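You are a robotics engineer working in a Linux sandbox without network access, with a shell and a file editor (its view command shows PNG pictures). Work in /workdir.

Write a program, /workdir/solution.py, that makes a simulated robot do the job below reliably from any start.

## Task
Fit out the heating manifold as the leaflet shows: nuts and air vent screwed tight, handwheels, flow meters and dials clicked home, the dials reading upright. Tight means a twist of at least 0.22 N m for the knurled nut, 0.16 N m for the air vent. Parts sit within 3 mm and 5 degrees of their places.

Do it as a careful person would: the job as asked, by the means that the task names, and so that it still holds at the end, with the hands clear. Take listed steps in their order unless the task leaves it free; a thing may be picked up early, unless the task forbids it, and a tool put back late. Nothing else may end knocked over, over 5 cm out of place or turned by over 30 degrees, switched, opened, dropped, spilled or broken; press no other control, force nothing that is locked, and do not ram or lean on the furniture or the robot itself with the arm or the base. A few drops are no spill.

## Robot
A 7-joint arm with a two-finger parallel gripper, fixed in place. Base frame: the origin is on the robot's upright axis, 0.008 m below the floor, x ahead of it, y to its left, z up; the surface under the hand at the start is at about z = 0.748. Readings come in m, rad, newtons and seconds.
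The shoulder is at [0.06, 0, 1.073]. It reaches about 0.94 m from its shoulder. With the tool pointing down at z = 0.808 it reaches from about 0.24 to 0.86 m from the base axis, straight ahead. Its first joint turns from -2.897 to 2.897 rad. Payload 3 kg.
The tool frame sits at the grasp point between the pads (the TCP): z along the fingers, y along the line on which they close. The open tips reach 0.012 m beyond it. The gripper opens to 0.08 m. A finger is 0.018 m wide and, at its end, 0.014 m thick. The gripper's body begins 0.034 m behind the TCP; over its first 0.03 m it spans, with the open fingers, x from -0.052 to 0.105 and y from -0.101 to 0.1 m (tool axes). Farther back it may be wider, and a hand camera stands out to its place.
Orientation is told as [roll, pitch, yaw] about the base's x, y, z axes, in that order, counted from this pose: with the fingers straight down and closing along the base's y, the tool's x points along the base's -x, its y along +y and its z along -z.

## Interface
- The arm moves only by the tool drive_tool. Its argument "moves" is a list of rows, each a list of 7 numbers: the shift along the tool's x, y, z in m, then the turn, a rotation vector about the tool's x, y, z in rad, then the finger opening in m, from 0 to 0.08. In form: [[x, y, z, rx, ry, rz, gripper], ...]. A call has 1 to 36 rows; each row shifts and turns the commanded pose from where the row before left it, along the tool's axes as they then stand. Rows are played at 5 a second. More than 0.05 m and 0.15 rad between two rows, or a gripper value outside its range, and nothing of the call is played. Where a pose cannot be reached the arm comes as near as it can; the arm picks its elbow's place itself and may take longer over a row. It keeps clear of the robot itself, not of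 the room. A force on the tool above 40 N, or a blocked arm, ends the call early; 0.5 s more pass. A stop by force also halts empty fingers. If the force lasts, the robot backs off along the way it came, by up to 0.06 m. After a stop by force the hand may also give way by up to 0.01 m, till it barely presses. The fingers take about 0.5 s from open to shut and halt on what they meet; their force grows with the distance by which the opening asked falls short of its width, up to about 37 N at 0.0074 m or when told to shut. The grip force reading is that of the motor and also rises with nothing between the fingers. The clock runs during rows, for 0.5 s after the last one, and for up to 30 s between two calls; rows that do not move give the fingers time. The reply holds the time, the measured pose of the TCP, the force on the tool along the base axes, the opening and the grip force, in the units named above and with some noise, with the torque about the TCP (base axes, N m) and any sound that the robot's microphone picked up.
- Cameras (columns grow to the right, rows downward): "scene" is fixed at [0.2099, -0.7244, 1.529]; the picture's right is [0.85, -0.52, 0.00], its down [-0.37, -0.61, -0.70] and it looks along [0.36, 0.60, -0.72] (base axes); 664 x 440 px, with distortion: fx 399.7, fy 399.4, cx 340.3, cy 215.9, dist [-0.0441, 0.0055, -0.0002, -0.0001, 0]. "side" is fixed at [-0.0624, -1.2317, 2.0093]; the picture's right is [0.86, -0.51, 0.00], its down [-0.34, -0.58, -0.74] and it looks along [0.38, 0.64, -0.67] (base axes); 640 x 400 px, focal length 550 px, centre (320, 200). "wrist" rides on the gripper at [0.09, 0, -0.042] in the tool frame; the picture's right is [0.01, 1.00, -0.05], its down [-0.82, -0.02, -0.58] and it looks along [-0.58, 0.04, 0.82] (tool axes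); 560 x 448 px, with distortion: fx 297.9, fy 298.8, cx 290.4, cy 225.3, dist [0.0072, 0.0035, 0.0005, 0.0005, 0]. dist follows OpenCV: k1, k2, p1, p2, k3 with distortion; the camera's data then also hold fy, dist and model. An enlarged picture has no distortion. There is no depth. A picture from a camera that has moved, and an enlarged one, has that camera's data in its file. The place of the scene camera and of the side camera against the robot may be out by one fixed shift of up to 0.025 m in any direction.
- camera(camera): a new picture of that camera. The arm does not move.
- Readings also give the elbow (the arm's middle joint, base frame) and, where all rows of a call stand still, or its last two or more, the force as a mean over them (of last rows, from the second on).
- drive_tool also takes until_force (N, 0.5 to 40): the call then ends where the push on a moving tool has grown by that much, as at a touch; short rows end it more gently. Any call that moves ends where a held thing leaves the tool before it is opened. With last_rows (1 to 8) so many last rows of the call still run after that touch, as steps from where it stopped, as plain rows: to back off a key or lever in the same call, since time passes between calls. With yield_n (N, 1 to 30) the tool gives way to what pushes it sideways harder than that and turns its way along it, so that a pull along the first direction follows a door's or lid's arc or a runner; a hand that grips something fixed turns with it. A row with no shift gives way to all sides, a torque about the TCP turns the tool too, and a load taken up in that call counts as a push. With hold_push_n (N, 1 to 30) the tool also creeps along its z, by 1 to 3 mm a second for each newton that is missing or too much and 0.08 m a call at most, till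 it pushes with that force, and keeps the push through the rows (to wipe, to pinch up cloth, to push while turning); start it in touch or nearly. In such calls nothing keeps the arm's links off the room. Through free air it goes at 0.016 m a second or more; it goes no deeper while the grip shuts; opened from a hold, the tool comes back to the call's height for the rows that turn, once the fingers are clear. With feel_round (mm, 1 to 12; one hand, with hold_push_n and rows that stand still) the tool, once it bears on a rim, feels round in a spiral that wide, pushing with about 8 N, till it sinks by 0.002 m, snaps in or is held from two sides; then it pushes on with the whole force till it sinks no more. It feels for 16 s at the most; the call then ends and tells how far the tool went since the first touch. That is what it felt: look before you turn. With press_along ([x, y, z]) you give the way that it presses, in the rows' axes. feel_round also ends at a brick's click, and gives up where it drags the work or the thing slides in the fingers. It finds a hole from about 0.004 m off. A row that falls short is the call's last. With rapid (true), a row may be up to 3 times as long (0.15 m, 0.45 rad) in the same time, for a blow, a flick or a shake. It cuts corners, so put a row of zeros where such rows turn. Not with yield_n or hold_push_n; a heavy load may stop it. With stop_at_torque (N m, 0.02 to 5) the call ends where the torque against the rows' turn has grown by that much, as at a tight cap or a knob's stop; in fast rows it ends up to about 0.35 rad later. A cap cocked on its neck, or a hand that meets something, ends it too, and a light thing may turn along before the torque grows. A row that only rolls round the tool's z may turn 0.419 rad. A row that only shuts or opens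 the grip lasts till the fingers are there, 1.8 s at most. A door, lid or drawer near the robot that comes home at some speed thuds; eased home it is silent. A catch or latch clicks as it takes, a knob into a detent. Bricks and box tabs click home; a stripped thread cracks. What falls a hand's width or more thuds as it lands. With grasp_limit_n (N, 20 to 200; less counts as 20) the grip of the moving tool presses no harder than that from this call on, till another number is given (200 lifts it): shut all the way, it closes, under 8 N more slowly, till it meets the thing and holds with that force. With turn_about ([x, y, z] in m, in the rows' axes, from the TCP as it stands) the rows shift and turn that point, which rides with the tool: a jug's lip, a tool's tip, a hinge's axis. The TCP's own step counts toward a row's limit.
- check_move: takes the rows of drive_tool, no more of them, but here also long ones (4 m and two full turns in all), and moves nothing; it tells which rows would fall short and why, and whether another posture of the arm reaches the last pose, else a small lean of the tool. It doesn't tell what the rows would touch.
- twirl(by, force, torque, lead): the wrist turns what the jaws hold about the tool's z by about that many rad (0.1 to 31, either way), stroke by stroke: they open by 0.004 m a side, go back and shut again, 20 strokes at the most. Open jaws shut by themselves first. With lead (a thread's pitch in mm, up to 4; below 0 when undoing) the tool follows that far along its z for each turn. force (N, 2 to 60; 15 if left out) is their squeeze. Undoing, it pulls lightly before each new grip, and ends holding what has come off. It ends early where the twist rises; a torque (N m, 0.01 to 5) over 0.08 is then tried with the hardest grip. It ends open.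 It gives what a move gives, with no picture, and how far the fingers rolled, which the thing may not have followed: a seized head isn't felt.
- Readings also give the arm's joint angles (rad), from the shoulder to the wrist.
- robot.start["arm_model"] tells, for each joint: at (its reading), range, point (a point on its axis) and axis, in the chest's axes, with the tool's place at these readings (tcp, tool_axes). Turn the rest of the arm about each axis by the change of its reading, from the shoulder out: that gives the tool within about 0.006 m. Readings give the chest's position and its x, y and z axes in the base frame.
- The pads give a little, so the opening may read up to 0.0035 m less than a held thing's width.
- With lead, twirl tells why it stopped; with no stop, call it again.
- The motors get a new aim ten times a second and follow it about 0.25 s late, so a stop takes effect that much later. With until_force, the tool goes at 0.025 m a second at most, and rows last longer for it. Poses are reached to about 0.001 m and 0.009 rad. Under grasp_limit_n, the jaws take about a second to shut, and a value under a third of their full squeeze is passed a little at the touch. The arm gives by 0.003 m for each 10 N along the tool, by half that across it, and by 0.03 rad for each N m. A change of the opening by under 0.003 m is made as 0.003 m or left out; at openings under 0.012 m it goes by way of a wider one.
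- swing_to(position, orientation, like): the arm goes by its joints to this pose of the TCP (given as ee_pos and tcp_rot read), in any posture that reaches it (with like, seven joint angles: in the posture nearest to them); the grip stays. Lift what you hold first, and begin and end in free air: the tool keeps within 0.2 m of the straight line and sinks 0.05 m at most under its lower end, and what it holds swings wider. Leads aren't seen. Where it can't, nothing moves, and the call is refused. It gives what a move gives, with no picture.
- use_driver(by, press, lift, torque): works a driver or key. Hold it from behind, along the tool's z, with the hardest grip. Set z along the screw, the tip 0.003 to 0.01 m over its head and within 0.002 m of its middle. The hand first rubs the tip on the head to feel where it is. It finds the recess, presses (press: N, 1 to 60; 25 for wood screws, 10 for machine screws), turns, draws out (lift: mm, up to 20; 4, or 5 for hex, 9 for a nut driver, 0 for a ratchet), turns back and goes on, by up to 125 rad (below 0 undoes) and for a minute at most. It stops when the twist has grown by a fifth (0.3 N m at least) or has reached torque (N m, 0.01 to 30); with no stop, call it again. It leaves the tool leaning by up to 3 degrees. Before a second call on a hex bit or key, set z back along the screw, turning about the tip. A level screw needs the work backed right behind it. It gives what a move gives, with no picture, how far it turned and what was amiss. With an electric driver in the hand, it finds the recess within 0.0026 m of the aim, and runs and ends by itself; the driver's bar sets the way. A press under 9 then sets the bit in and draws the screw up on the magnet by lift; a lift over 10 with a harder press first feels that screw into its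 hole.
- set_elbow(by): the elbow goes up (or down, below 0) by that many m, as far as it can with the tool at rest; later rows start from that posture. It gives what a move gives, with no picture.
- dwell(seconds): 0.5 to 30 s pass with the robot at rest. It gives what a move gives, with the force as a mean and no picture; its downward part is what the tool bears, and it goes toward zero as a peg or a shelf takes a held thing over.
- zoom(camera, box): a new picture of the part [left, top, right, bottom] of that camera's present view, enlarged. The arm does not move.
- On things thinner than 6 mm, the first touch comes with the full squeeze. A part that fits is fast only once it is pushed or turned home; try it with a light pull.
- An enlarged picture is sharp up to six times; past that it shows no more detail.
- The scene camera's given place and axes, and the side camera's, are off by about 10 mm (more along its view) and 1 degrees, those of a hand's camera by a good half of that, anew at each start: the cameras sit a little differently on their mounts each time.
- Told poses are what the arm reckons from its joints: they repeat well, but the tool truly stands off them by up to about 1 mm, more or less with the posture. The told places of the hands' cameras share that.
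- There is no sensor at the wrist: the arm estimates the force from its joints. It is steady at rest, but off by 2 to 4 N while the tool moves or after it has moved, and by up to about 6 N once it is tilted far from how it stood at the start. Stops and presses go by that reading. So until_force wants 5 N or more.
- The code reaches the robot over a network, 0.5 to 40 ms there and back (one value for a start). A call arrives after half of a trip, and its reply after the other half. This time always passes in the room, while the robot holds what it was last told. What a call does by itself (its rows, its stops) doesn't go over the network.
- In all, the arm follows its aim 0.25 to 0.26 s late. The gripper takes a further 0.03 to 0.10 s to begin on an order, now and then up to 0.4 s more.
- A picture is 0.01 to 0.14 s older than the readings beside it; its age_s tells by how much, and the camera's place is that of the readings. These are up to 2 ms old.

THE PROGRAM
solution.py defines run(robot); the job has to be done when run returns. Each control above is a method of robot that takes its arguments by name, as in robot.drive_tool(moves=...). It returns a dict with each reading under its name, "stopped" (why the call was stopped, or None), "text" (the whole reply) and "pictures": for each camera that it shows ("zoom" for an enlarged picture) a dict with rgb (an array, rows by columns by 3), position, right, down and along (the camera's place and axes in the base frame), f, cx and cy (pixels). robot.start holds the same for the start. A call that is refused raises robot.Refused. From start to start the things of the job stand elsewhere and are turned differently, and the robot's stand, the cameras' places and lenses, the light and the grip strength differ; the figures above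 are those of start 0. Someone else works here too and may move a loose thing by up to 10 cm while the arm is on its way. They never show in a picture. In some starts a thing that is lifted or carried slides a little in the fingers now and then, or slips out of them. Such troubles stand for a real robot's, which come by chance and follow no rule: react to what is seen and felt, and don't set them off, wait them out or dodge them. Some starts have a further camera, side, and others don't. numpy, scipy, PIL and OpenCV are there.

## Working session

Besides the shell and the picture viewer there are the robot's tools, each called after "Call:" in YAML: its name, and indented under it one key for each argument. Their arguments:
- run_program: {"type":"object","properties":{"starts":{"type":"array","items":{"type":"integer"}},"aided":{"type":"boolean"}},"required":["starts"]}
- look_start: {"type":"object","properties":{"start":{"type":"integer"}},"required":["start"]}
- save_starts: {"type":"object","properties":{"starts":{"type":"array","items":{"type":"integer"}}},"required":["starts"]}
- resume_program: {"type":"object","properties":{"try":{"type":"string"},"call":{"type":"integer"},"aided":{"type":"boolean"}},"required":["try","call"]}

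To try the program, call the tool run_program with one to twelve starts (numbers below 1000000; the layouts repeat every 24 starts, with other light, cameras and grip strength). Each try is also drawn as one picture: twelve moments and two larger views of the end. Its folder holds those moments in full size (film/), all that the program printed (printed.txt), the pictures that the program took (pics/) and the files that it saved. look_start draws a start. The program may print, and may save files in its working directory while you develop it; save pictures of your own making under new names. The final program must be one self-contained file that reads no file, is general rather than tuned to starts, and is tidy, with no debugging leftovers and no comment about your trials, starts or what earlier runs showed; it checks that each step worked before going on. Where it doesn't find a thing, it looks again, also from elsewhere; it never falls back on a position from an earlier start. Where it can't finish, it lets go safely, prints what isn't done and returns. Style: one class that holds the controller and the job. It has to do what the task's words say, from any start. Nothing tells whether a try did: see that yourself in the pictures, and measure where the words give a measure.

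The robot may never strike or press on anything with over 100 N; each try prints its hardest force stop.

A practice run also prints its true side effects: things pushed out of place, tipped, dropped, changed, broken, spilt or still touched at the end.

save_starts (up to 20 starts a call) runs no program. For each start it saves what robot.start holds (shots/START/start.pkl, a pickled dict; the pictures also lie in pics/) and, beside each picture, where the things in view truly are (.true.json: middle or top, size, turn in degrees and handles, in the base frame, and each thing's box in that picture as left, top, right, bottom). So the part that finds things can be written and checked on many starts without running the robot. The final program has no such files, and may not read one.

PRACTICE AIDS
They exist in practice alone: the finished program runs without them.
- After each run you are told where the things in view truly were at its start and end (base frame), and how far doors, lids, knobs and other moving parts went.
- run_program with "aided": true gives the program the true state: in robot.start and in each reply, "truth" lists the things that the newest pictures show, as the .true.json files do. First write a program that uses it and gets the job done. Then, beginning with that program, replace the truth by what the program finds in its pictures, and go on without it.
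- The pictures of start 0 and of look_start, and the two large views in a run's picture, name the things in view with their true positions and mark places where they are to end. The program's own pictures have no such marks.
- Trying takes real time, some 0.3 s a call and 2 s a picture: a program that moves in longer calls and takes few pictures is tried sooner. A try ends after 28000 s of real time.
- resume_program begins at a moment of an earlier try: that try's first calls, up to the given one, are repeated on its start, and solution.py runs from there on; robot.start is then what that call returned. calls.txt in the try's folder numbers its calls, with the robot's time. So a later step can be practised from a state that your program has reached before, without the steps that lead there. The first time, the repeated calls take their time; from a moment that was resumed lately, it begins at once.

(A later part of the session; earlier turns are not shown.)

View /workdir/tmp/a.png

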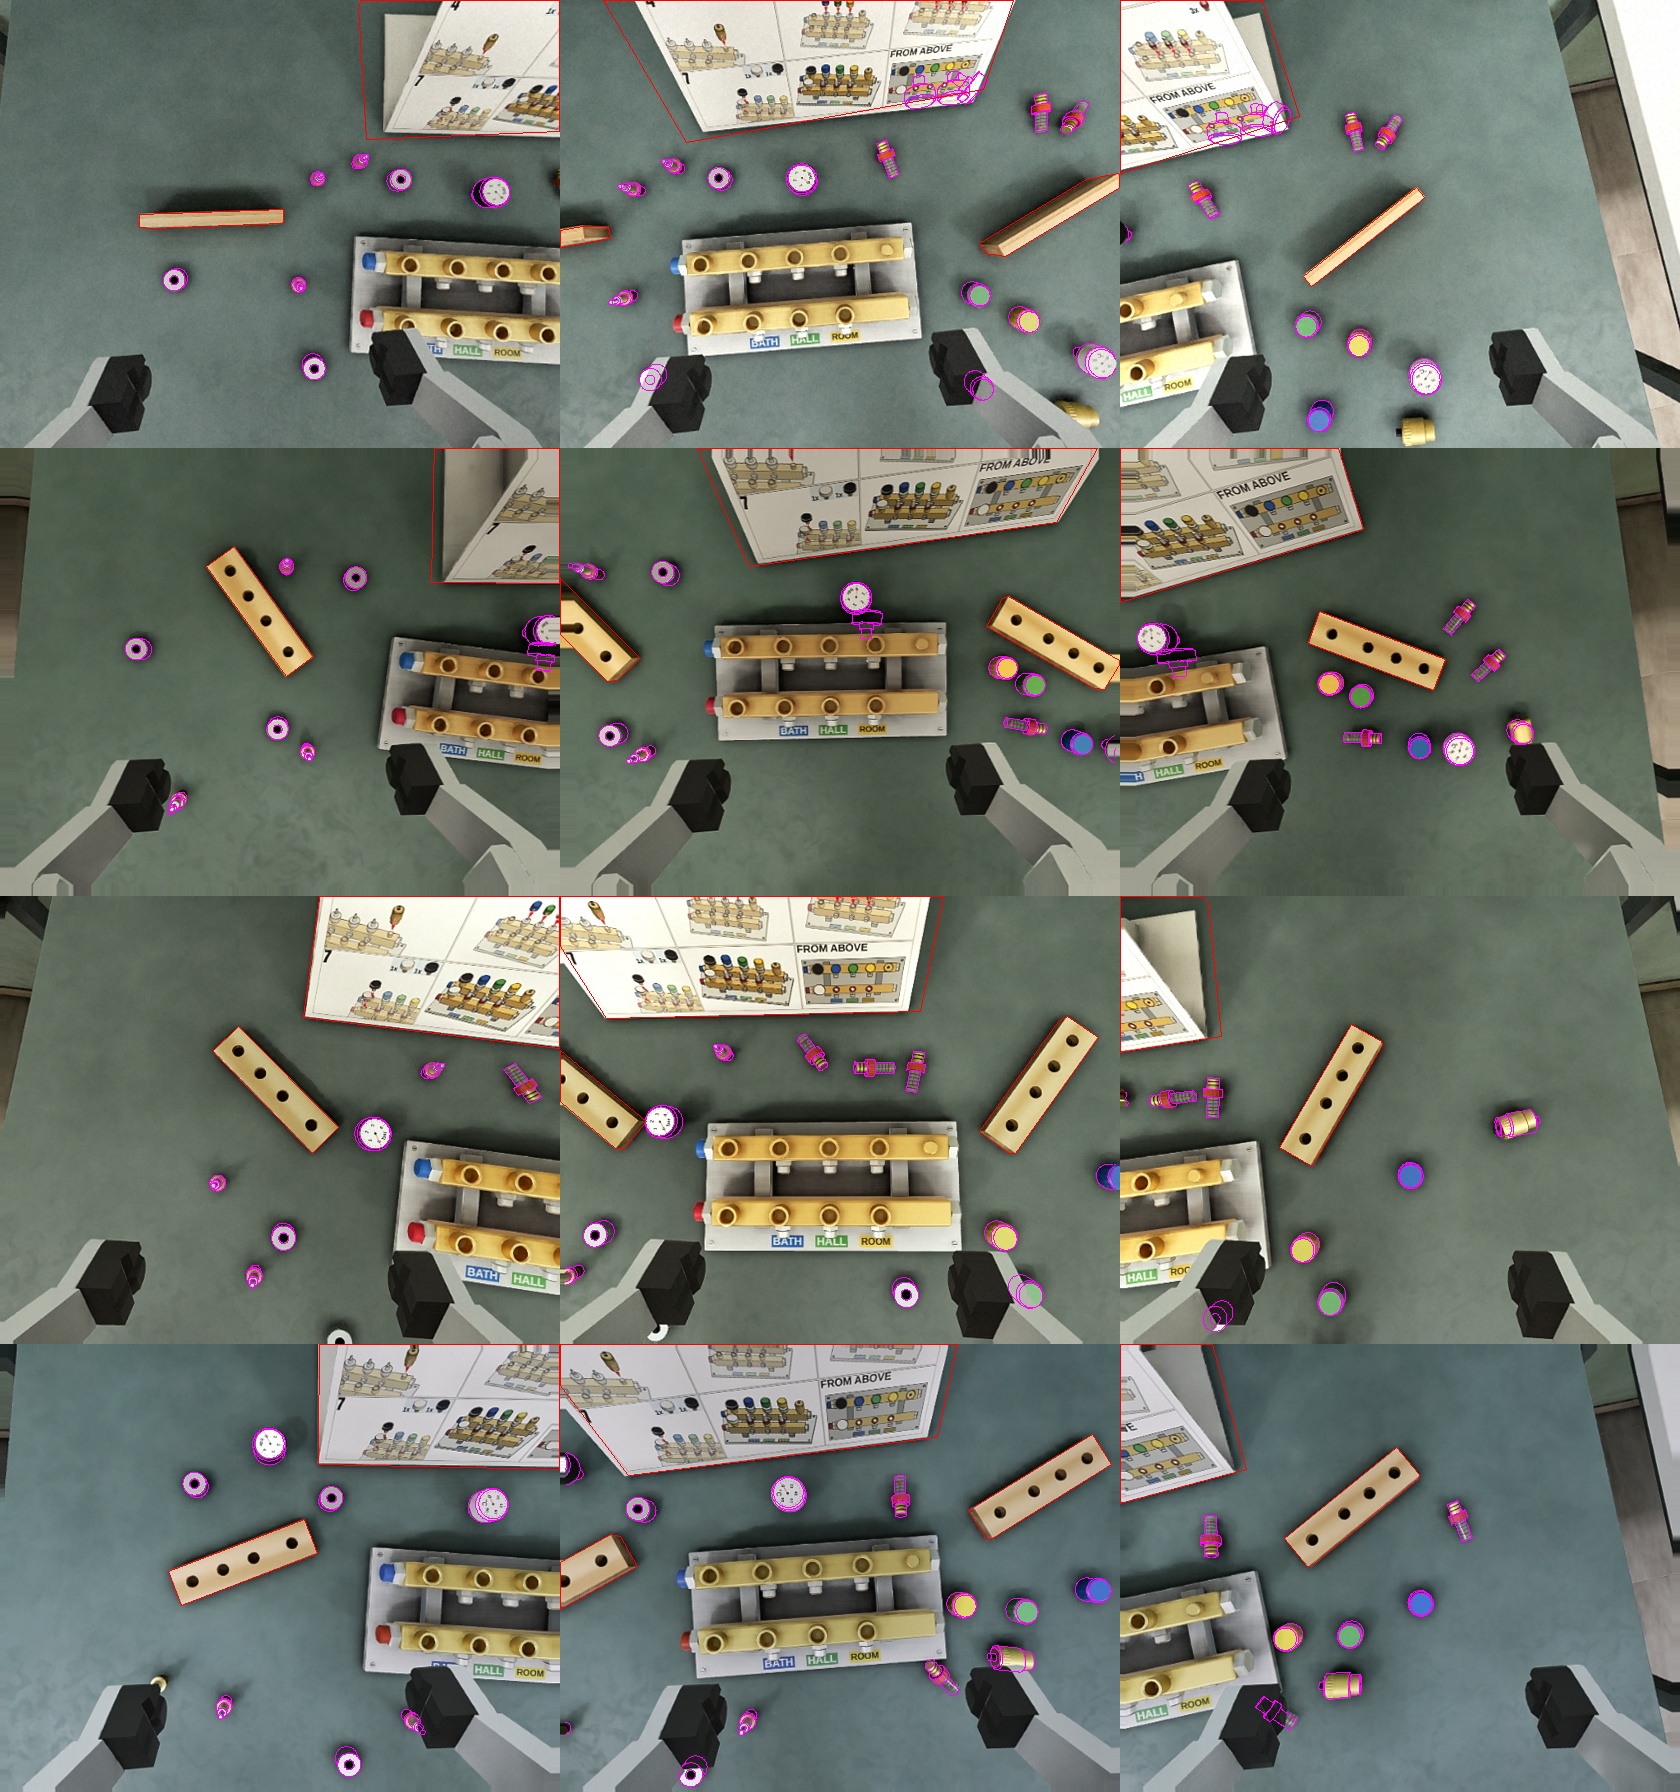

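```bash
cd /workdir && ls -la . src dev tmp | head -120 && cat src/a_head.py
```

```text
.:
total 76
drwxr-xr-x 10 agent agent  4096 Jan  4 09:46 .
drwxr-xr-x 22 root  root   4096 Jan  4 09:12 ..
-rw-r--r--  1 agent agent  3691 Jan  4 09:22 cal0.py
drwxr-xr-x  2 agent agent  4096 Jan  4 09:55 dev
drwxr-xr-x  2 agent agent  4096 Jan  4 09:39 exp
-rw-r--r--  1 agent agent   550 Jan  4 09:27 lm.py
-rw-r--r--  1 agent agent   754 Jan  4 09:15 mont.py
drwxr-xr-x  2 agent agent  4096 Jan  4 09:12 pics
-rw-r--r--  1 agent agent   936 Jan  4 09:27 prof.py
drwxr-xr-x 24 agent agent  4096 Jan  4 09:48 runs
drwxr-xr-x 26 agent agent  4096 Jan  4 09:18 shots
-rw-r--r--  1 agent agent 10274 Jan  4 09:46 solution.py
drwxr-xr-x  2 agent agent  4096 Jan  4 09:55 src
drwxr-xr-x  3 agent agent  4096 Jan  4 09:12 start0
drwxr-xr-x  2 agent agent  4096 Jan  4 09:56 tmp
-rw-r--r--  1 agent agent   775 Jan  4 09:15 truth.py
-rw-r--r--  1 agent agent  2203 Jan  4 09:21 vt.py

dev:
total 16
drwxr-xr-x  2 agent agent 4096 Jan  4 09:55 .
drwxr-xr-x 10 agent agent 4096 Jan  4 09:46 ..
-rw-r--r--  1 agent agent 1028 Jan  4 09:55 load.py
-rw-r--r--  1 agent agent 2158 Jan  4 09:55 t_survey.py

src:
total 72
drwxr-xr-x  2 agent agent  4096 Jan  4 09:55 .
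drwxr-xr-x 10 agent agent  4096 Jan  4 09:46 ..
-rw-r--r--  1 agent agent 17272 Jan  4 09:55 a_head.py
-rw-r--r--  1 agent agent  5949 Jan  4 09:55 b_arm.py
-rw-r--r--  1 agent agent 20889 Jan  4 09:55 c_see.py
-rw-r--r--  1 agent agent  9724 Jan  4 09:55 d_plan.py

tmp:
total 29064
drwxr-xr-x  2 agent agent    4096 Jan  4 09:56 .
drwxr-xr-x 10 agent agent    4096 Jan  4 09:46 ..
-rw-r--r--  1 agent agent 4197371 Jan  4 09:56 a.png
-rw-r--r--  1 agent agent   53834 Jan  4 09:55 all.py
-rw-r--r--  1 agent agent 2932702 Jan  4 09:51 b.png
-rw-r--r--  1 agent agent    1562 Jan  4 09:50 cal.pkl
-rw-r--r--  1 agent agent     609 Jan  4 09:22 cal0.pkl
-rw-r--r--  1 agent agent 9683808 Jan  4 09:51 col.npy
-rw-r--r--  1 agent agent     592 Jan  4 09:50 d.py
-rw-r--r--  1 agent agent    6498 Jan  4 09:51 p1.py
-rw-r--r--  1 agent agent 6659985 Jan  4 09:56 s0.png
-rw-r--r--  1 agent agent 6015774 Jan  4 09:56 s6.png
-rw-r--r--  1 agent agent     413 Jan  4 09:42 t1.py
-rw-r--r--  1 agent agent     668 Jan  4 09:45 t2.py
-rw-r--r--  1 agent agent    2626 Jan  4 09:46 t3.py
-rw-r--r--  1 agent agent     967 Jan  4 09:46 t4.py
-rw-r--r--  1 agent agent    2283 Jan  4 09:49 t5.py
-rw-r--r--  1 agent agent    1673 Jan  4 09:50 t6.py
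-rw-r--r--  1 agent agent    3052 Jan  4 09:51 t7.py
-rw-r--r--  1 agent agent     764 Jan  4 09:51 t8.py
-rw-r--r--  1 agent agent   10142 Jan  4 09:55 world0.pkl
-rw-r--r--  1 agent agent   10631 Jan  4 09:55 world1.pkl
-rw-r--r--  1 agent agent    9890 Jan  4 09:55 world10.pkl
-rw-r--r--  1 agent agent   10142 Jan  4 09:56 world11.pkl
-rw-r--r--  1 agent agent   10142 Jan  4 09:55 world2.pkl
-rw-r--r--  1 agent agent   10142 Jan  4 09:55 world3.pkl
-rw-r--r--  1 agent agent   10142 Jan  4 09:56 world4.pkl
-rw-r--r--  1 agent agent   10142 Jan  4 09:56 world5.pkl
-rw-r--r--  1 agent agent    9860 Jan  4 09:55 world6.pkl
-rw-r--r--  1 agent agent   10142 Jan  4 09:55 world7.pkl
-rw-r--r--  1 agent agent   10382 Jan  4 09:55 world8.pkl
-rw-r--r--  1 agent agent    9620 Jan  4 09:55 world9.pkl
"""Fits out the heating manifold with a seven-joint arm, its gripper and its wrist camera.

The manifold serves as the target against which the wrist camera is calibrated. Loose parts are
found by matching their shapes to colours and edges, and grips are planned over a height map of
the bench. A part that cannot be taken the right way round is set down and taken again.

Shapes are given in millimetres at nominal size; places are in metres in the base frame.
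"""
import functools
import itertools
from types import SimpleNamespace as Record

import cv2
import numpy as np
from scipy.optimize import least_squares
from scipy.spatial.transform import Rotation

MM = 0.001
X, Y, Z = np.eye(3)
DOWN = np.diag([-1.0, 1.0, -1.0])

# The arm: joint ranges and the links from shoulder to elbow, wrist and tool.
JOINT_RANGE = np.array([[-2.86, 2.86], [-1.72, 1.72], [-2.86, 2.86], [0.11, 3.03],
                        [-2.86, 2.86], [-0.57, 3.12], [-3.64, 2.07]])
SHOULDER = np.array([0.06, 0, 1.073])
UPPER_ARM = np.array([0.0825, 0, 0.316])
FOREARM = np.array([-0.0825, 0, 0.384])
WRIST_TO_TOOL = np.array([-0.088, 0, 0.207])
FINGERTIP = 0.012
WIDE_OPEN = 0.08

# Boxes are (x0, x1, y0, y1, z0, z1). A finger's y counts outward from its pad.
FINGER = [(-9, 9, 0, 14, -6, 12), (-10, 10, 2, 21, -14, -6), (-10, 10, 4, 26, -34, -14)]
HAND = [(-19, 19, -101, 101, -60, -34), (-25, 25, -104, 104, -85, -60),
        (-32, 32, -104, 104, -126, -85), (-52, -30, -16, 16, -83, -47),
        (76, 96, -15, 15, -70, -41), (96, 110, -15, 15, -70, -52), (30, 80, -8, 8, -95, -60),
        (-45, 45, -50, 90, -200, -110)]

# The manifold: x runs along the bars, y away from the labels, z up from the bench.
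FRONT, REAR = -40, 40
CIRCUITS = (-60, 0, 60)
DIAL_X, VENT_X, LABEL_Y, RIM = -122, 122, -86, 75
SOCKETS = np.array([(x, y, 0.0) for y in (REAR, FRONT) for x in (DIAL_X, *CIRCUITS)])
MANIFOLD = ([(-176, 176, -100, 76, 0, 8), (114, 130, 32, 48, 61, 71)]
            + [(x - 10, x + 10, -62, 62, 8, 31) for x in (-90, 90)]
            + [(-166, 156, y - 15, y + 15, 31, 61) for y in (FRONT, REAR)]
            + [(x - 12, x + 12, y - 12, y + 12, 61, RIM) for x, y, _ in SOCKETS]
            + [(x - 9, x + 9, y - 33, y - 15, 37, 55) for x in CIRCUITS for y in (FRONT, REAR)])

# Materials: mean and spread of (brightness, redness, blueness), as logarithms against the bench.
BENCH, SHADOW, BRASS, STEM, WOOD, LIGHT, GREY, DARK, RED, BLUE, GREEN, YELLOW = range(12)
MATERIALS = np.float32([
    [(0.00, 0.00, 0.00), (0.12, 0.022, 0.028)], [(-0.40, -0.01, -0.02), (0.35, 0.026, 0.035)],
    [(0.20, 0.25, -0.38), (0.42, 0.09, 0.18)], [(-0.35, 0.23, -0.36), (0.60, 0.11, 0.22)],
    [(0.35, 0.27, -0.23), (0.45, 0.08, 0.13)], [(0.60, 0.13, 0.05), (0.32, 0.06, 0.08)],
    [(-0.05, 0.13, 0.03), (0.35, 0.11, 0.07)], [(-1.10, 0.11, 0.03), (0.55, 0.07, 0.08)],
    [(-0.25, 0.95, -0.16), (0.42, 0.28, 0.32)], [(-0.10, -0.32, 0.55), (0.55, 0.14, 0.16)],
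    [(-0.10, -0.32, -0.37), (0.55, 0.11, 0.15)], [(0.30, 0.23, -0.65), (0.45, 0.09, 0.18)]])
WHEEL_COLOURS = {'blue handwheel': BLUE, 'green handwheel': GREEN, 'yellow handwheel': YELLOW}

# Flat faces are (corner, first side, second side, material); the first one is the best seen.
MANIFOLD_FACES = [((-176, -100, 8), (352, 0, 0), (0, 30, 0), LIGHT),
                  ((-176, -130, 0), (352, 0, 0), (0, 25, 0), BENCH),
                  ((-144, -55, 61), (288, 0, 0), (0, 30, 0), BRASS),
                  ((-144, 25, 61), (288, 0, 0), (0, 30, 0), BRASS)]
LEAFLET_FACES = [((-210, -96, 2), (420, 0, 0), (0, 190, 263), LIGHT),
                 ((-210, -96, 0), (420, 0, 0), (0, 193, 0), LIGHT)]
BLOCK_FACES = [[((-100, -w / 2, h), (200, 0, 0), (0, w, 0), WOOD),
                ((-100, -w / 2, 0), (200, 0, 0), (0, 0, h), WOOD),
                ((-100, w / 2, 0), (0, 0, h), (200, 0, 0), WOOD),
                ((100, -w / 2, 0), (0, w, 0), (0, 0, h), WOOD),
                ((-100, -w / 2, 0), (0, 0, h), (0, w, 0), WOOD)] for w, h in ((50, 18), (18, 50))]

# Round things, from the foot up: (radius, height, material of the stretch that follows).
PROFILES = {
    'socket': [(0, 63, BRASS), (12, 63, BRASS), (12, 75.2, BRASS), (8.2, 74.5, STEM),
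               (0, 74.5, STEM)],
    'stud': [(0, 63, BRASS), (8, 63, BRASS), (8, 70.5, BRASS), (0, 70.5, BRASS)],
    'valve insert': [(0, 0, BRASS), (7.8, 0, STEM), (7.8, 15, BRASS), (10.5, 15, BRASS),
                     (10.5, 19, BRASS), (6, 19, LIGHT), (6, 35, LIGHT), (3, 35, LIGHT),
                     (3, 46, LIGHT), (0, 46, LIGHT)],
    'knurled nut': [(0, 13, DARK), (6.8, 13, GREY), (12.5, 13, GREY), (12.5, 0, LIGHT),
                    (16, 0, GREY), (16, 15, LIGHT), (6.8, 15, DARK), (0, 15, DARK)],
    'air vent': [(0, 0, STEM), (9, 0, BRASS), (13, 0, BRASS), (13, 12.5, BRASS),
                 (16, 14.5, BRASS), (16, 46, BRASS), (13, 48, BRASS), (5, 48, DARK),
                 (5, 55.5, DARK), (0, 55.5, DARK)],
    'flow meter': [(0, 0, BRASS), (7.8, 0, STEM), (7.8, 16, RED), (12, 16, RED), (12, 27, RED),
                   (7.5, 27, GREY), (7.5, 56, GREY), (0, 56, GREY)],
    **{name: [(0, 0, DARK), (4, 0, paint), (17, 0, paint), (17, 19, paint), (15, 22, paint),
              (0, 22, paint)] for name, paint in WHEEL_COLOURS.items()},
    **{name: [(0, 0, BRASS), (7.8, 0, STEM), (7.8, 14, STEM), (10.5, 14, STEM), (10.5, 22, case),
              (22, 22, case), (22, 37, case), (19.5, 39.5, LIGHT), (0, 39.5, LIGHT)]
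       for name, case in (('pressure gauge', DARK), ('thermometer', LIGHT))}}
DIALS = ('pressure gauge', 'thermometer')
NEEDLE_FROM_UP = np.radians(125)

# rests: tilts in degrees in which a part can lie, the likeliest first.
# holds: (radius, lower end, upper end) of a band to grip, and the height of the tool on it.
# meet, entered, home: the foot's height where it meets its seat, is surely in it, and ends.
KINDS = {
    'valve insert': Record(rests=(0, 80, 105), holds=[(6, 19, 35, 35.5)],
                           seat='socket', meet=RIM, entered=65, home=60, fixing='loose'),
    'knurled nut': Record(rests=(0, 90, 180), holds=[(16, 0, 15, 8), (16, 0, 15, 20)],
                          seat=None, meet=106, entered=74, home=68, fixing='thread', twist=0.32),
    'air vent': Record(rests=(90, 0), holds=[(16, 15, 46, 40), (16, 15, 46, 28)],
                       seat='stud', meet=70.5, entered=68, home=60, fixing='thread', twist=0.26),
    'flow meter': Record(rests=(99, 0), holds=[(7.5, 27, 56, 44), (7.5, 27, 56, 53),
                                               (12, 16, 27, 22)],
                         seat='socket', meet=RIM, entered=69, home=59, fixing='click'),
    **{name: Record(rests=(0, 90, 180), holds=[(17, 0, 19, 12), (17, 0, 19, 22)], seat=None,
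                    meet=106, entered=103, home=96, fixing='click') for name in WHEEL_COLOURS},
    **{name: Record(rests=(0, 58, 90, 180), holds=[(22, 22, 37, 34)], seat='socket',
                    meet=RIM, entered=69, home=61, fixing='click') for name in DIALS}}

# The height map: cell size, half its width, and the margins by which obstacles are grown.
CELL, MAP_REACH = 0.0015, 0.75
MARGINS = (0, 0.0015, 0.0045, 0.009, 0.018)
TRAVEL_HEIGHT = 0.155


def unit(vector):
    return vector / np.maximum(np.linalg.norm(vector, axis=-1, keepdims=True), 1e-9)


def heading(vector):
    return np.arctan2(vector[1], vector[0])


def turn(axis, angle):
    """Rotation matrices about the x, y or z axis (0, 1, 2) for any array of angles."""
    angle = np.asarray(angle, float)
    i, j = (axis + 1) % 3, (axis + 2) % 3
    matrix = np.zeros(angle.shape + (3, 3))
    matrix[..., axis, axis] = 1
    matrix[..., i, i] = matrix[..., j, j] = np.cos(angle)
    matrix[..., j, i], matrix[..., i, j] = np.sin(angle), -np.sin(angle)
    return matrix


def rotation(vector):
    return Rotation.from_rotvec(vector).as_matrix()


def rotated(points, matrices):
    return points @ np.swapaxes(matrices, -1, -2)


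def box_corners(box, margin=0):
    return np.array(list(itertools.product(*(np.reshape(box, (3, 2)) + [-margin, margin]))))


def box_points(boxes, spacing):
    """Points on the surfaces of boxes."""
    points = []
    for box in boxes:
        ends = np.reshape(box, (3, 2))
        ticks = [np.linspace(a, b, int(np.ceil((b - a) / spacing)) + 1) for a, b in ends]
        for axis in range(3):
            grid = np.meshgrid(*ticks[:axis], ends[axis], *ticks[axis + 1:])
            points.append(np.stack(grid, -1).reshape(-1, 3))
    return np.unique(np.concatenate(points), axis=0)


def search(score, guess, span, count, rounds=7):
    """The best parameters within guess +- span and their score, by ever closer sampling."""
    random = np.random.default_rng(0)
    best, span = np.array([guess], float), np.array(span, float)
    for index in range(rounds):
        size = max(count // 4, 50) if index else count
        trials = best[random.integers(len(best), size=size)]
        trials = np.r_[best, trials + random.uniform(-1, 1, trials.shape) * span]
        scores = np.concatenate([score(trials[i:i + 500]) for i in range(0, len(trials), 500)])
        best = trials[np.argsort(-scores)[:max(3, size // 60)]]
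        span = span * (0.55 if index else 0.28)
    return best[0], scores.max()


def forward(joints):
    """The tool's place and axes, the elbow and the wrist for one posture or many."""
    q = np.asarray(joints, float).T
    upper = turn(2, q[0]) @ turn(1, q[1]) @ turn(2, q[2])
    fore = upper @ turn(1, q[3])
    hand = fore @ turn(2, q[4]) @ turn(1, q[5])
    elbow = SHOULDER + upper @ UPPER_ARM
    wrist = elbow + fore @ FOREARM
    return wrist + hand @ WRIST_TO_TOOL, hand @ turn(2, q[6]), elbow, wrist


def inverse(position, axes):
    """Postures that reach a tool pose, solved in closed form for a fan of last-joint angles."""
    reach = axes.T @ (position - SHOULDER)
    fan = np.array([0.05, 0.1, 0.2, 0.35, 0.5, 0.7, 0.95, 1.25])
    fan = np.r_[0, fan, -fan, np.pi / 2]
    q7 = np.tile(np.r_[fan, fan + np.pi] - heading(reach), 2)
    span = turn(2, q7) @ reach - WRIST_TO_TOOL
    upper, fore = np.linalg.norm(UPPER_ARM), np.linalg.norm(FOREARM)
    with np.errstate(invalid='ignore'):
        q4 = (np.arccos(((span ** 2).sum(1) - upper ** 2 - fore ** 2) / (2 * upper * fore))
              + np.arccos(unit(UPPER_ARM) @ unit(FOREARM)))
        arm = turn(1, -q4) @ UPPER_ARM + FOREARM
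        sine = -span[:, 1] / arm[:, 0]
        cosine = np.repeat([1, -1], len(q7) // 2) * np.sqrt(1 - sine ** 2)
    q5 = np.arctan2(sine, cosine)
    q6 = np.arctan2(arm[:, 0] * cosine, arm[:, 2]) - np.arctan2(span[:, 0], span[:, 2])
    ball = axes @ turn(2, -q7) @ turn(1, -q6) @ turn(2, -q5) @ turn(1, -q4)
    postures = np.concatenate([
        np.c_[np.arctan2(sign * ball[:, 1, 2], sign * ball[:, 0, 2]),
              sign * np.arccos(np.clip(ball[:, 2, 2], -1, 1)),
              np.arctan2(sign * ball[:, 2, 1], -sign * ball[:, 2, 0]), q4, q5, q6, q7]
        for sign in (1, -1)])
    low, high = JOINT_RANGE.T
    postures = (postures - low) % (2 * np.pi) + low
    return postures[((postures > low + 0.08) & (postures < high - 0.08)).all(1)]


def middle_of(kind):
    """The height of a round part's centre of volume above its foot."""
    radius, height, _ = np.array(PROFILES[kind]).T
    slices = np.diff(height) * (radius[1:] + radius[:-1]) ** 2
    return slices @ (height[1:] + height[:-1]) / 2 / slices.sum()


@functools.cache
def skin(kind):
    """Points spiralling over a round part, their normals scaled by area, and their materials."""
    radius, height, material = np.array(PROFILES[kind]).T
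    ends = np.r_[0, np.cumsum(np.hypot(np.diff(radius), np.diff(height)))]
    way = np.arange(0.01, ends[-1], 0.02)
    stretch, r = np.searchsorted(ends, way) - 1, np.interp(way, ends, radius)[:, None]
    outward = turn(2, np.arange(len(way)) * np.pi * (3 - 5 ** 0.5))[:, :, 0]
    normals = unit(outward * np.diff(height)[stretch, None] - Z * np.diff(radius)[stretch, None])
    points = outward * r + Z * np.interp(way, ends, height)[:, None]
    return points, normals * r * 2 * np.pi * 0.02, material[stretch].astype(int)


def visible(kind, points, eye):
    """Which points of a round part are not hidden from the eye by the part itself."""
    section = np.zeros((400, 150), np.uint8)
    cv2.fillPoly(section, [np.int32(np.array(PROFILES[kind])[:, :2] * 5 + [0, 5])], 1)
    rays = points[:, None] + unit(eye - points)[:, None] * np.arange(1.5, 50, 1.5)[:, None]
    rows = np.clip(rays[..., 2] * 5 + 5, 0, 399).astype(int)
    columns = np.minimum(np.hypot(rays[..., 0], rays[..., 1]) * 5 + 2, 149).astype(int)
    return ~section[rows, columns].any(1)


@functools.cache
def patches(kind):
    """Points, materials and seen areas of a round part, for every ten degrees off its axis."""
    points, normals, materials = skin(kind)
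    sights = []
    for direction in turn(1, np.radians(np.arange(0, 181, 10)))[:, :, 2]:
        area = np.cumsum(np.maximum(normals @ direction, 0))
        picked = np.searchsorted(area, (np.arange(120) + 0.5) / 120 * area[-1])
        seen = visible(kind, points[picked], 300 * direction)
        sights.append((points[picked], materials[picked], seen * area[-1] / 120))
    return [np.array(column) for column in zip(*sights)]


def facing(foot, axis, eye):
    """A round part's frame with z along its axis and x towards the eye."""
    side = unit(np.cross(axis, eye - foot))
    return np.stack(np.broadcast_arrays(np.cross(side, axis), side, axis), -1)


def project(view, points):
    local = (points - view.eye) @ (view.axes @ view.lens.T)
    return local[..., :2] / np.maximum(local[..., 2:], MM)


def unproject(view, pixels, height):
    """Where the rays through pixels meet a level plane."""
    rays = np.insert(pixels, 2, 1, -1) @ np.linalg.inv(view.axes @ view.lens.T)
    return view.eye + rays * (height - view.eye[2]) / np.minimum(rays[..., 2:], -0.01)


def in_picture(view, points):
    pixels = project(view, points)
    return ((pixels > 5) & (pixels < np.array(view.rgb.shape[1::-1]) - 5)).all(-1)


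def sample(view, image, points):
    """An image's values at a two-dimensional array of points in space."""
    return cv2.remap(image, np.float32(project(view, points)), None, cv2.INTER_LINEAR)


def odds_at(view, points, materials):
    pixels = np.clip(project(view, points) + 0.5, 0, np.array(view.rgb.shape[1::-1]) - 1)
    return view.odds[pixels[..., 1].astype(int), pixels[..., 0].astype(int), materials]


def silhouette(view, solids):
    """The pixels covered by convex solids, each given by points that span it."""
    mask = np.zeros(view.rgb.shape[:2], np.uint8)
    for points in solids:
        depth = (points - view.eye) @ view.axes[:, 2] - 0.005
        cuts = [(points[i] * depth[j] - points[j] * depth[i]) / (depth[j] - depth[i])
                for i in np.flatnonzero(depth < 0) for j in np.flatnonzero(depth > 0)]
        if (depth > 0).any():
            pixels = project(view, np.vstack([points[depth > 0], *cuts]))
            cv2.fillConvexPoly(mask, cv2.convexHull(np.int32(pixels + 0.5)), 1)
    return mask > 0


def edge_map(rgb, blur):
    """The colour gradient's structure tensor, evened out for local contrast and grain."""
    image = cv2.GaussianBlur(np.log(np.float32(rgb) + 40), (0, 0), blur)
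    dx, dy = (cv2.Scharr(image, -1, order, 1 - order, scale=1 / 32) for order in (1, 0))
    tensor = np.dstack([(dx * dx).sum(2), (dx * dy).sum(2), (dy * dy).sum(2)])
    energy = tensor[..., 0] + tensor[..., 2]
    around = cv2.GaussianBlur(energy, (0, 0), 3 * blur) + 8 * np.median(energy) + 1e-5
    return tensor / around[..., None]


def edge_match(view, points, tangents):
    """A function that tells how well slightly moved copies of these edges lie on seen ones."""
    along = unit(project(view, points + tangents * MM) - project(view, points))
    across = np.c_[along[:, 1] ** 2, -2 * along[:, 0] * along[:, 1], along[:, 0] ** 2]
    across *= in_picture(view, points)[:, None]
    count = max(across.any(1).sum(), len(points) / 4)

    def match(copies, coarse=False):
        tensor = sample(view, view.edges[coarse], copies)
        return np.sqrt(np.maximum((tensor * across).sum(-1), 0)).sum(-1) / count
    return match


def against_bench(rgb, bench):
    """Brightness, redness and blueness of each pixel against the bench's own colour there."""
    tone = np.log(cv2.GaussianBlur(np.float32(rgb), (0, 0), 0.8) + 8)
    tone = tone @ np.float32([[1 / 3, 1, 0], [1 / 3, -1, -1], [1 / 3, 0, 1]])
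    y, x = np.float32(np.indices(bench.shape)) / 300 - 1
    basis = np.dstack([x ** i * y ** j for i in range(3) for j in range(3 - i)])
    step = bench.sum() // 5000 + 1
    terms, tones = basis[bench][::step], tone[bench][::step]
    trials = tones[::len(tones) // 60 + 1]
    votes = (np.linalg.norm((tones - trials[:, None]) / [4, 1, 1], axis=2) < 0.05).sum(1)
    usual, shading = trials[votes.argmax()], np.zeros((6, 3), np.float32)
    for _ in range(4):
        alike = np.linalg.norm((tones - usual - terms @ shading) / [4, 1, 1], axis=1) < 0.07
        normal = terms[alike].T @ terms[alike] + 5 * np.eye(6, dtype=np.float32)
        shading = np.linalg.solve(normal, terms[alike].T @ (tones[alike] - usual))
    return tone - usual - basis @ shading
```

```bash
cd /workdir && cat src/b_arm.py && cat src/d_plan.py
```

```text
class ManifoldFitter:
    """The controller and the job. A step that does not work raises RuntimeError."""

    def __init__(self, robot):
        self.robot = robot
        self.finger_points = box_points(FINGER, 4.6) * MM
        self.hand_points = box_points(HAND, 10) * MM
        self.mount = np.zeros(6)                    # error of the wrist camera's told pose
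        self.origin = np.array([0, 0, 0.748])       # the manifold's foot, at bench height
        self.frame, self.scale = np.eye(3), MM      # its axes; metres per nominal millimetre
        self.fixtures, self.blocks = [], []         # convex solids on the bench
        self.parts, self.fitted, self.seats = [], [], {}
        self.heights, self.spots = None, []
        self.held, self.jaws, self.sounds = None, WIDE_OPEN, ''
        self.read(robot.start)

    # ---- Moving the arm

    def read(self, reply):
        """Takes in the readings of a reply and notices when the held part has gone."""
        self.position = np.array(reply['ee_pos'], float)
        self.axes = Rotation.from_euler('xyz', reply['tcp_rot']).as_matrix() @ DOWN
        self.joints = np.array(reply['joint angles'], float)
        self.opening = reply['opening']
        self.sounds += str(reply.get('heard', ''))
        if self.held and self.opening < 0.003:
            kind, self.held = self.held.kind, None
            raise RuntimeError(f'the {kind} slipped out of the fingers')
        return reply

    def move(self, position, axes=None, speed=0.15, rest=1, **options):
        """Drives the tool along a straight line; tells whether it was stopped on the way."""
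        shift = self.axes.T @ (position - self.position)
        change = np.eye(3) if axes is None else self.axes.T @ axes
        twist = Rotation.from_matrix(change).as_rotvec()
        count = max(np.linalg.norm(shift) / (0.2 * speed), np.linalg.norm(twist) / 0.12)
        count = int(np.clip(np.ceil(count), 1, 36 - rest))
        rows, shifted, turned = [], np.zeros(3), np.zeros(3)
        for share in np.arange(1, count + 1) / count:
            # Rows are played to four decimals, so each makes up for the rounding before it.
            step = np.round(rotation(turned).T @ (shift * share - shifted), 4)
            spin = np.round(twist * share - turned, 4)
            shifted, turned = shifted + rotation(turned) @ step, turned + spin
            rows.append([*step.tolist(), *spin.tolist(), self.jaws])
        rows += [[0] * 6 + [self.jaws]] * rest
        return bool(self.read(self.robot.drive_tool(moves=rows, **options))['stopped'])

    def go(self, position, axes=None, speed=0.15, within=0.003):
        """Moves through free air and corrects until the tool reads as being there."""
        for _ in range(3):
            if self.move(position, axes, speed):
                raise RuntimeError('the arm was stopped on its way')
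            if np.linalg.norm(position - self.position) < within:
                return
        if np.linalg.norm(position - self.position) > within + 0.003:
            raise RuntimeError('the arm fell short of a pose')

    def feel_down(self, position, force=8, speed=0.012):
        """Moves gently until something is touched; tells whether it was."""
        return self.move(position, speed=speed, rest=0, until_force=force)

    def set_jaws(self, opening):
        self.jaws = float(np.clip(opening, 0, WIDE_OPEN))
        self.read(self.robot.drive_tool(moves=[[0] * 6 + [self.jaws]] * 2))

    def overhead(self, position, axes):
        """The place above a pose from which the hand and its load pass over everything."""
        hang = max(0.04, -(self.hand_points @ axes[2]).min())
        return np.r_[position[:2], max(position[2], self.origin[2] + TRAVEL_HEIGHT + hang)]

    def rise(self):
        target = self.overhead(self.position, self.axes)
        if target[2] > self.position[2] + 0.005:
            self.go(target, speed=0.12, within=0.02)

    def swing(self, posture):
        """Goes to a posture by the joints, by way of drawn-in postures if the way is not free."""
        def drawn_in(share):
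            joints = self.joints + (posture - self.joints) * share
            return np.array([heading(forward(joints)[0]), -0.1, 0, 2.3, 0, 0.9, joints[6]])

        for shares in ((), (0.5,), (0,), (1,), (0, 1)):
            route = [self.joints, *map(drawn_in, shares), posture]
            if all(itertools.starmap(self.way_is_free, zip(route, route[1:]))):
                break
        for joints in route[1:]:
            position, axes = forward(joints)[:2]
            angles = Rotation.from_matrix(axes @ DOWN).as_euler('xyz')
            reply = self.robot.swing_to(position=position.tolist(), orientation=angles.tolist(),
                                        like=joints.tolist())
            if self.read(reply)['stopped']:
                raise RuntimeError('the arm was stopped in a swing')

    def way_is_free(self, start, end):
        places, axes = forward(np.linspace(start, end, 30))[:2]
        stray = np.linalg.norm(places - np.linspace(places[0], places[-1], 30), axis=1).max()
        if stray > 0.17 or places[:, 2].min() < min(places[0, 2], places[-1, 2]) - 0.03:
            return False
        points = np.r_[self.hand_points, box_points([(-40, 40, -55, 55, 0, 45)], 20) * MM]
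        swept = (rotated(points, axes) + places[:, None]).reshape(-1, 3)
        return self.room(swept) == len(MARGINS)

    def visit(self, position, yaw, pitch=0.0):
        """Swings to a viewpoint, turned as near to the yaw as the arm can, and looks."""
        for change in (0, 0.3, -0.3, 0.7, -0.7, 1.3, -1.3):
            axes = turn(2, yaw + change) @ turn(1, pitch) @ DOWN
            reach = self.reach(position, axes, from_above=False)
            if reach:
                self.swing(reach.posture)
                self.set_jaws(self.jaws if self.held else WIDE_OPEN)
                break
        return self.look()

    # ---- Planning

    def cells(self, points):
        """Rows and columns of the height map under points."""
        index = np.int32((points[..., :2] - self.origin[:2] + MAP_REACH) / CELL + 0.5)
        index = np.clip(index, 0, int(2 * MAP_REACH / CELL))
        return index[..., 1], index[..., 0]

    def map_obstacles(self, without=None):
        """Maps the height of all but one part above the bench, and picks free spots on it."""
        heights = np.zeros((int(2 * MAP_REACH / CELL) + 1,) * 2, np.float32)
        slices = []
        for solid in self.fixtures + self.blocks:
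            first, second = np.triu_indices(len(solid))
            points = np.linspace(solid[first], solid[second], 50).reshape(-1, 3)
            levels = np.arange(solid[:, 2].max(), solid[:, 2].min(), -0.005)
            slices += [(level, points[points[:, 2] > level - 0.008]) for level in levels]
        for level, points in sorted(slices, key=lambda item: item[0]):
            hull = cv2.convexHull(np.stack(self.cells(points)[::-1], 1))
            cv2.fillConvexPoly(heights, hull, level - self.origin[2])
        for part in self.parts + self.fitted:
            if part is not without:
                points = self.body(part, every=1)
                np.maximum.at(heights, self.cells(points), points[:, 2] - self.origin[2])
        self.heights = []
        for margin in MARGINS:
            disc = cv2.getStructuringElement(cv2.MORPH_ELLIPSE, (2 * round(margin / CELL) + 1,) * 2)
            self.heights.append(cv2.dilate(heights + np.float32(margin) * (heights > 0), disc))
        space = cv2.distanceTransform(np.uint8(heights == 0), cv2.DIST_L2, 3) * CELL
        spots = self.origin + box_points([(-350, 350, -230, -50, 0, 0)], 20) @ self.frame.T * MM
        merit = (np.minimum(space[self.cells(spots)], 0.11)
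                 - 0.2 * np.abs(np.linalg.norm(spots[:, :2], axis=1) - 0.5))
        self.spots = []
        for _ in range(4):
            self.spots.append(spots[merit.argmax()])
            merit[np.linalg.norm(spots - self.spots[-1], axis=1) < 0.07] = -1

    def room(self, points):
        """How many of the margins lie between these points and the obstacles."""
        if self.heights is None:
            return len(MARGINS)
        cells, levels = self.cells(points), points[:, 2] - self.origin[2]
        return next((count for count in range(len(MARGINS), 0, -1)
                     if (levels > self.heights[count - 1][cells]).all()), 0)

    def fingers(self, opening):
        finger = self.finger_points + Y * opening / 2
        return np.r_[finger, finger * [1, -1, 1]]

    def hand_room(self, position, axes, opening):
        """The room round the hand, from 0 (touching) to 3; its body needs more than a finger."""
        fingers = self.room(position + self.fingers(opening) @ axes.T)
        return fingers and max(0, min(fingers, self.room(
            position - 0.003 * Z + self.hand_points @ axes.T) - 2))

    def reach(self, position, axes, from_above=True):
        """The best posture in which to come to a pose, and its cost; None if there is none."""
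        postures = inverse(position, axes)
        starts = inverse(self.overhead(position, axes), axes) if from_above else postures
        if not len(postures) or not len(starts):
            return None
        _, _, elbows, wrists = forward(postures)
        slack = np.minimum(postures - JOINT_RANGE[:, 0], JOINT_RANGE[:, 1] - postures)
        costs = (np.abs(postures) @ [0, 0, 0.5, 0, 0.15, 0, 0]
                 + 3 * np.maximum(0.4 - slack, 0).sum(1) + 3 * np.maximum(1 - postures[:, 3], 0))
        ball = unit(box_points([(-1, 1, -1, 1, -1, -0.1)], 0.5)) * 0.065
        for index in np.argsort(costs)[:6]:
            changes = np.abs(starts - postures[index]).max(1)
            links = np.r_[np.linspace(elbows[index], wrists[index], 6),
                          [position - WRIST_TO_TOOL[2] * axes[:, 2]]]
            if changes.min() < 0.9 and self.room((links[:, None] + ball).reshape(-1, 3)) > 3:
                return Record(posture=starts[changes.argmin()], cost=costs[index])
        return None

    def grips(self, part):
        """Tool poses in which the pads hold a resting part well, free of obstacles or not."""
        holds = [(2 * radius, *band) for radius, *band in KINDS[part.kind].holds]
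        if part.tilt % 180:
            ways = list(itertools.product((0, 180), (0, 8, -8, 16, -16), holds))
            length = PROFILES[part.kind][-1][1]
            ways += [(yaw, 0, (length, None, None, length / 2)) for yaw in (90, 270)]
            bearing = part.pose[2]
        else:
            ways = list(itertools.product(range(0, 360, 15), (0,), holds))
            bearing = heading(getattr(part, 'up', self.frame[:, 1]))
        for (yaw, roll, (width, low, high, level)), pitch, gap in itertools.product(
                ways, range(-50, 51, 5), (0.007, 0.003)):
            axes = (rotation(part.axis * np.radians(roll)) @ turn(2, bearing + np.radians(yaw))
                    @ turn(1, np.radians(pitch)) @ DOWN)
            opening = min(width * self.scale + 2 * gap, WIDE_OPEN)
            position = part.foot + part.axis * level * self.scale
            depth = np.abs(axes[2]) @ [0.009, opening / 2 + 0.014, FINGERTIP]
            position = position + unit(Z - axes[:, 1] * axes[2, 1]) * max(
                0, self.origin[2] + depth + 0.002 - position[2])
            foot, axis = (part.foot - position) @ axes, part.axis @ axes
            contact = 8
            if low is not None:
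                band = foot + np.arange(low + 0.5, high)[:, None] * axis * self.scale
                contact = (np.abs(band[:, ::2] - [0, 0.0025]) < 0.0085).all(1).sum()
            if contact >= 5:
                cost = (0.15 * max(0, 12 - contact) + abs(roll) / 12 + abs(pitch) / 60
                        + 0.7 * (gap < 0.005))
                yield Record(kind=part.kind, position=position, axes=axes, opening=opening,
                             width=width * self.scale, foot=foot, axis=axis, cost=cost,
                             up=turn(2, bearing) @ X @ axes, level=level)

    def placing(self, grip, target):
        """The best pose in which a grip brings its part to a seat, or at some tilt to the bench.

        The target has the part's foot (None for any free spot) and its tilt (None for as it lay).
        """
        lean = np.arctan2(grip.axis[0], -grip.axis[2])
        if target.tilt is None:
            attitude, tilt = grip.axes, np.degrees(np.arccos(np.clip(grip.axes[2] @ grip.axis, -1, 1)))
        else:
            tilt = target.tilt
            attitude = turn(1, lean - np.copysign(np.radians(tilt), lean)) @ DOWN
        yaws = np.radians(np.arange(-180, 180, 20))
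        if target.foot is not None and grip.kind in DIALS:
            yaws = [-heading(attitude @ grip.up)]
        for spot in self.spots if target.foot is None else [target.foot]:
            options = []
            for yaw in yaws:
                axes = turn(2, heading(self.frame[:, 1]) + yaw) @ attitude
                foot, cost = spot, 0.25 * abs(yaw)
                if target.foot is None:
                    pose = np.r_[spot[:2], heading(axes @ grip.axis)]
                    (foot,), (axis,) = self.resting(grip.kind, tilt, pose[None])
                    cost = 2 * abs(axis @ self.frame[:, 1])
                position = foot - axes @ grip.foot
                room = self.hand_room(position + 0.001 * Z, axes, grip.width + 0.012)
                reach = room and self.reach(position, axes)
                if reach:
                    options.append(Record(position=position, axes=axes, posture=reach.posture,
                                          cost=cost + reach.cost - 0.8 * room))
            if options:
                return min(options, key=lambda option: option.cost)
        return None

    @staticmethod
    def suits(grip, target):
        """Whether a grip is of the sort that can serve a target."""
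        lean = np.degrees(np.arccos(np.clip(-grip.axis[2], -1, 1)))
        if target.tilt is None:
            return True
        if abs(grip.axis[1]) > 0.5:
            return False
        if target.foot is None:
            return abs(lean - target.tilt) < 66
        return lean < 80 and grip.level > 30 if grip.kind == 'flow meter' else lean < 1

    def plan(self, part, seat):
        """A grip and a target for a part: its seat if possible, else a better lie on the bench."""
        self.map_obstacles(without=part)
        targets = [Record(foot=seat, tilt=0), Record(foot=None, tilt=0)]
        targets += [Record(foot=None, tilt=90)] * (part.tilt == 180)
        targets += [Record(foot=None, tilt=None)]
        grips = sorted(self.grips(part), key=lambda grip: grip.cost)
        for least, target in itertools.product((2, 1), targets):
            best = None
            for grip in grips:
                if not self.suits(grip, target) or best and grip.cost > best.cost:
                    continue
                if not hasattr(grip, 'room'):
                    grip.room = self.hand_room(grip.position, grip.axes, grip.opening)
                    grip.reach = grip.room and self.reach(grip.position, grip.axes)
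                if grip.room < least or not grip.reach:
                    continue
                cost = grip.cost + grip.reach.cost + 0.8 * (3 - grip.room)
                place = not (best and cost > best.cost) and self.placing(grip, target)
                if place and not (best and cost + place.cost + 2.4 > best.cost):
                    best = Record(grip=grip, target=target, cost=cost + place.cost + 2.4)
            if best:
                return best
        return None
```

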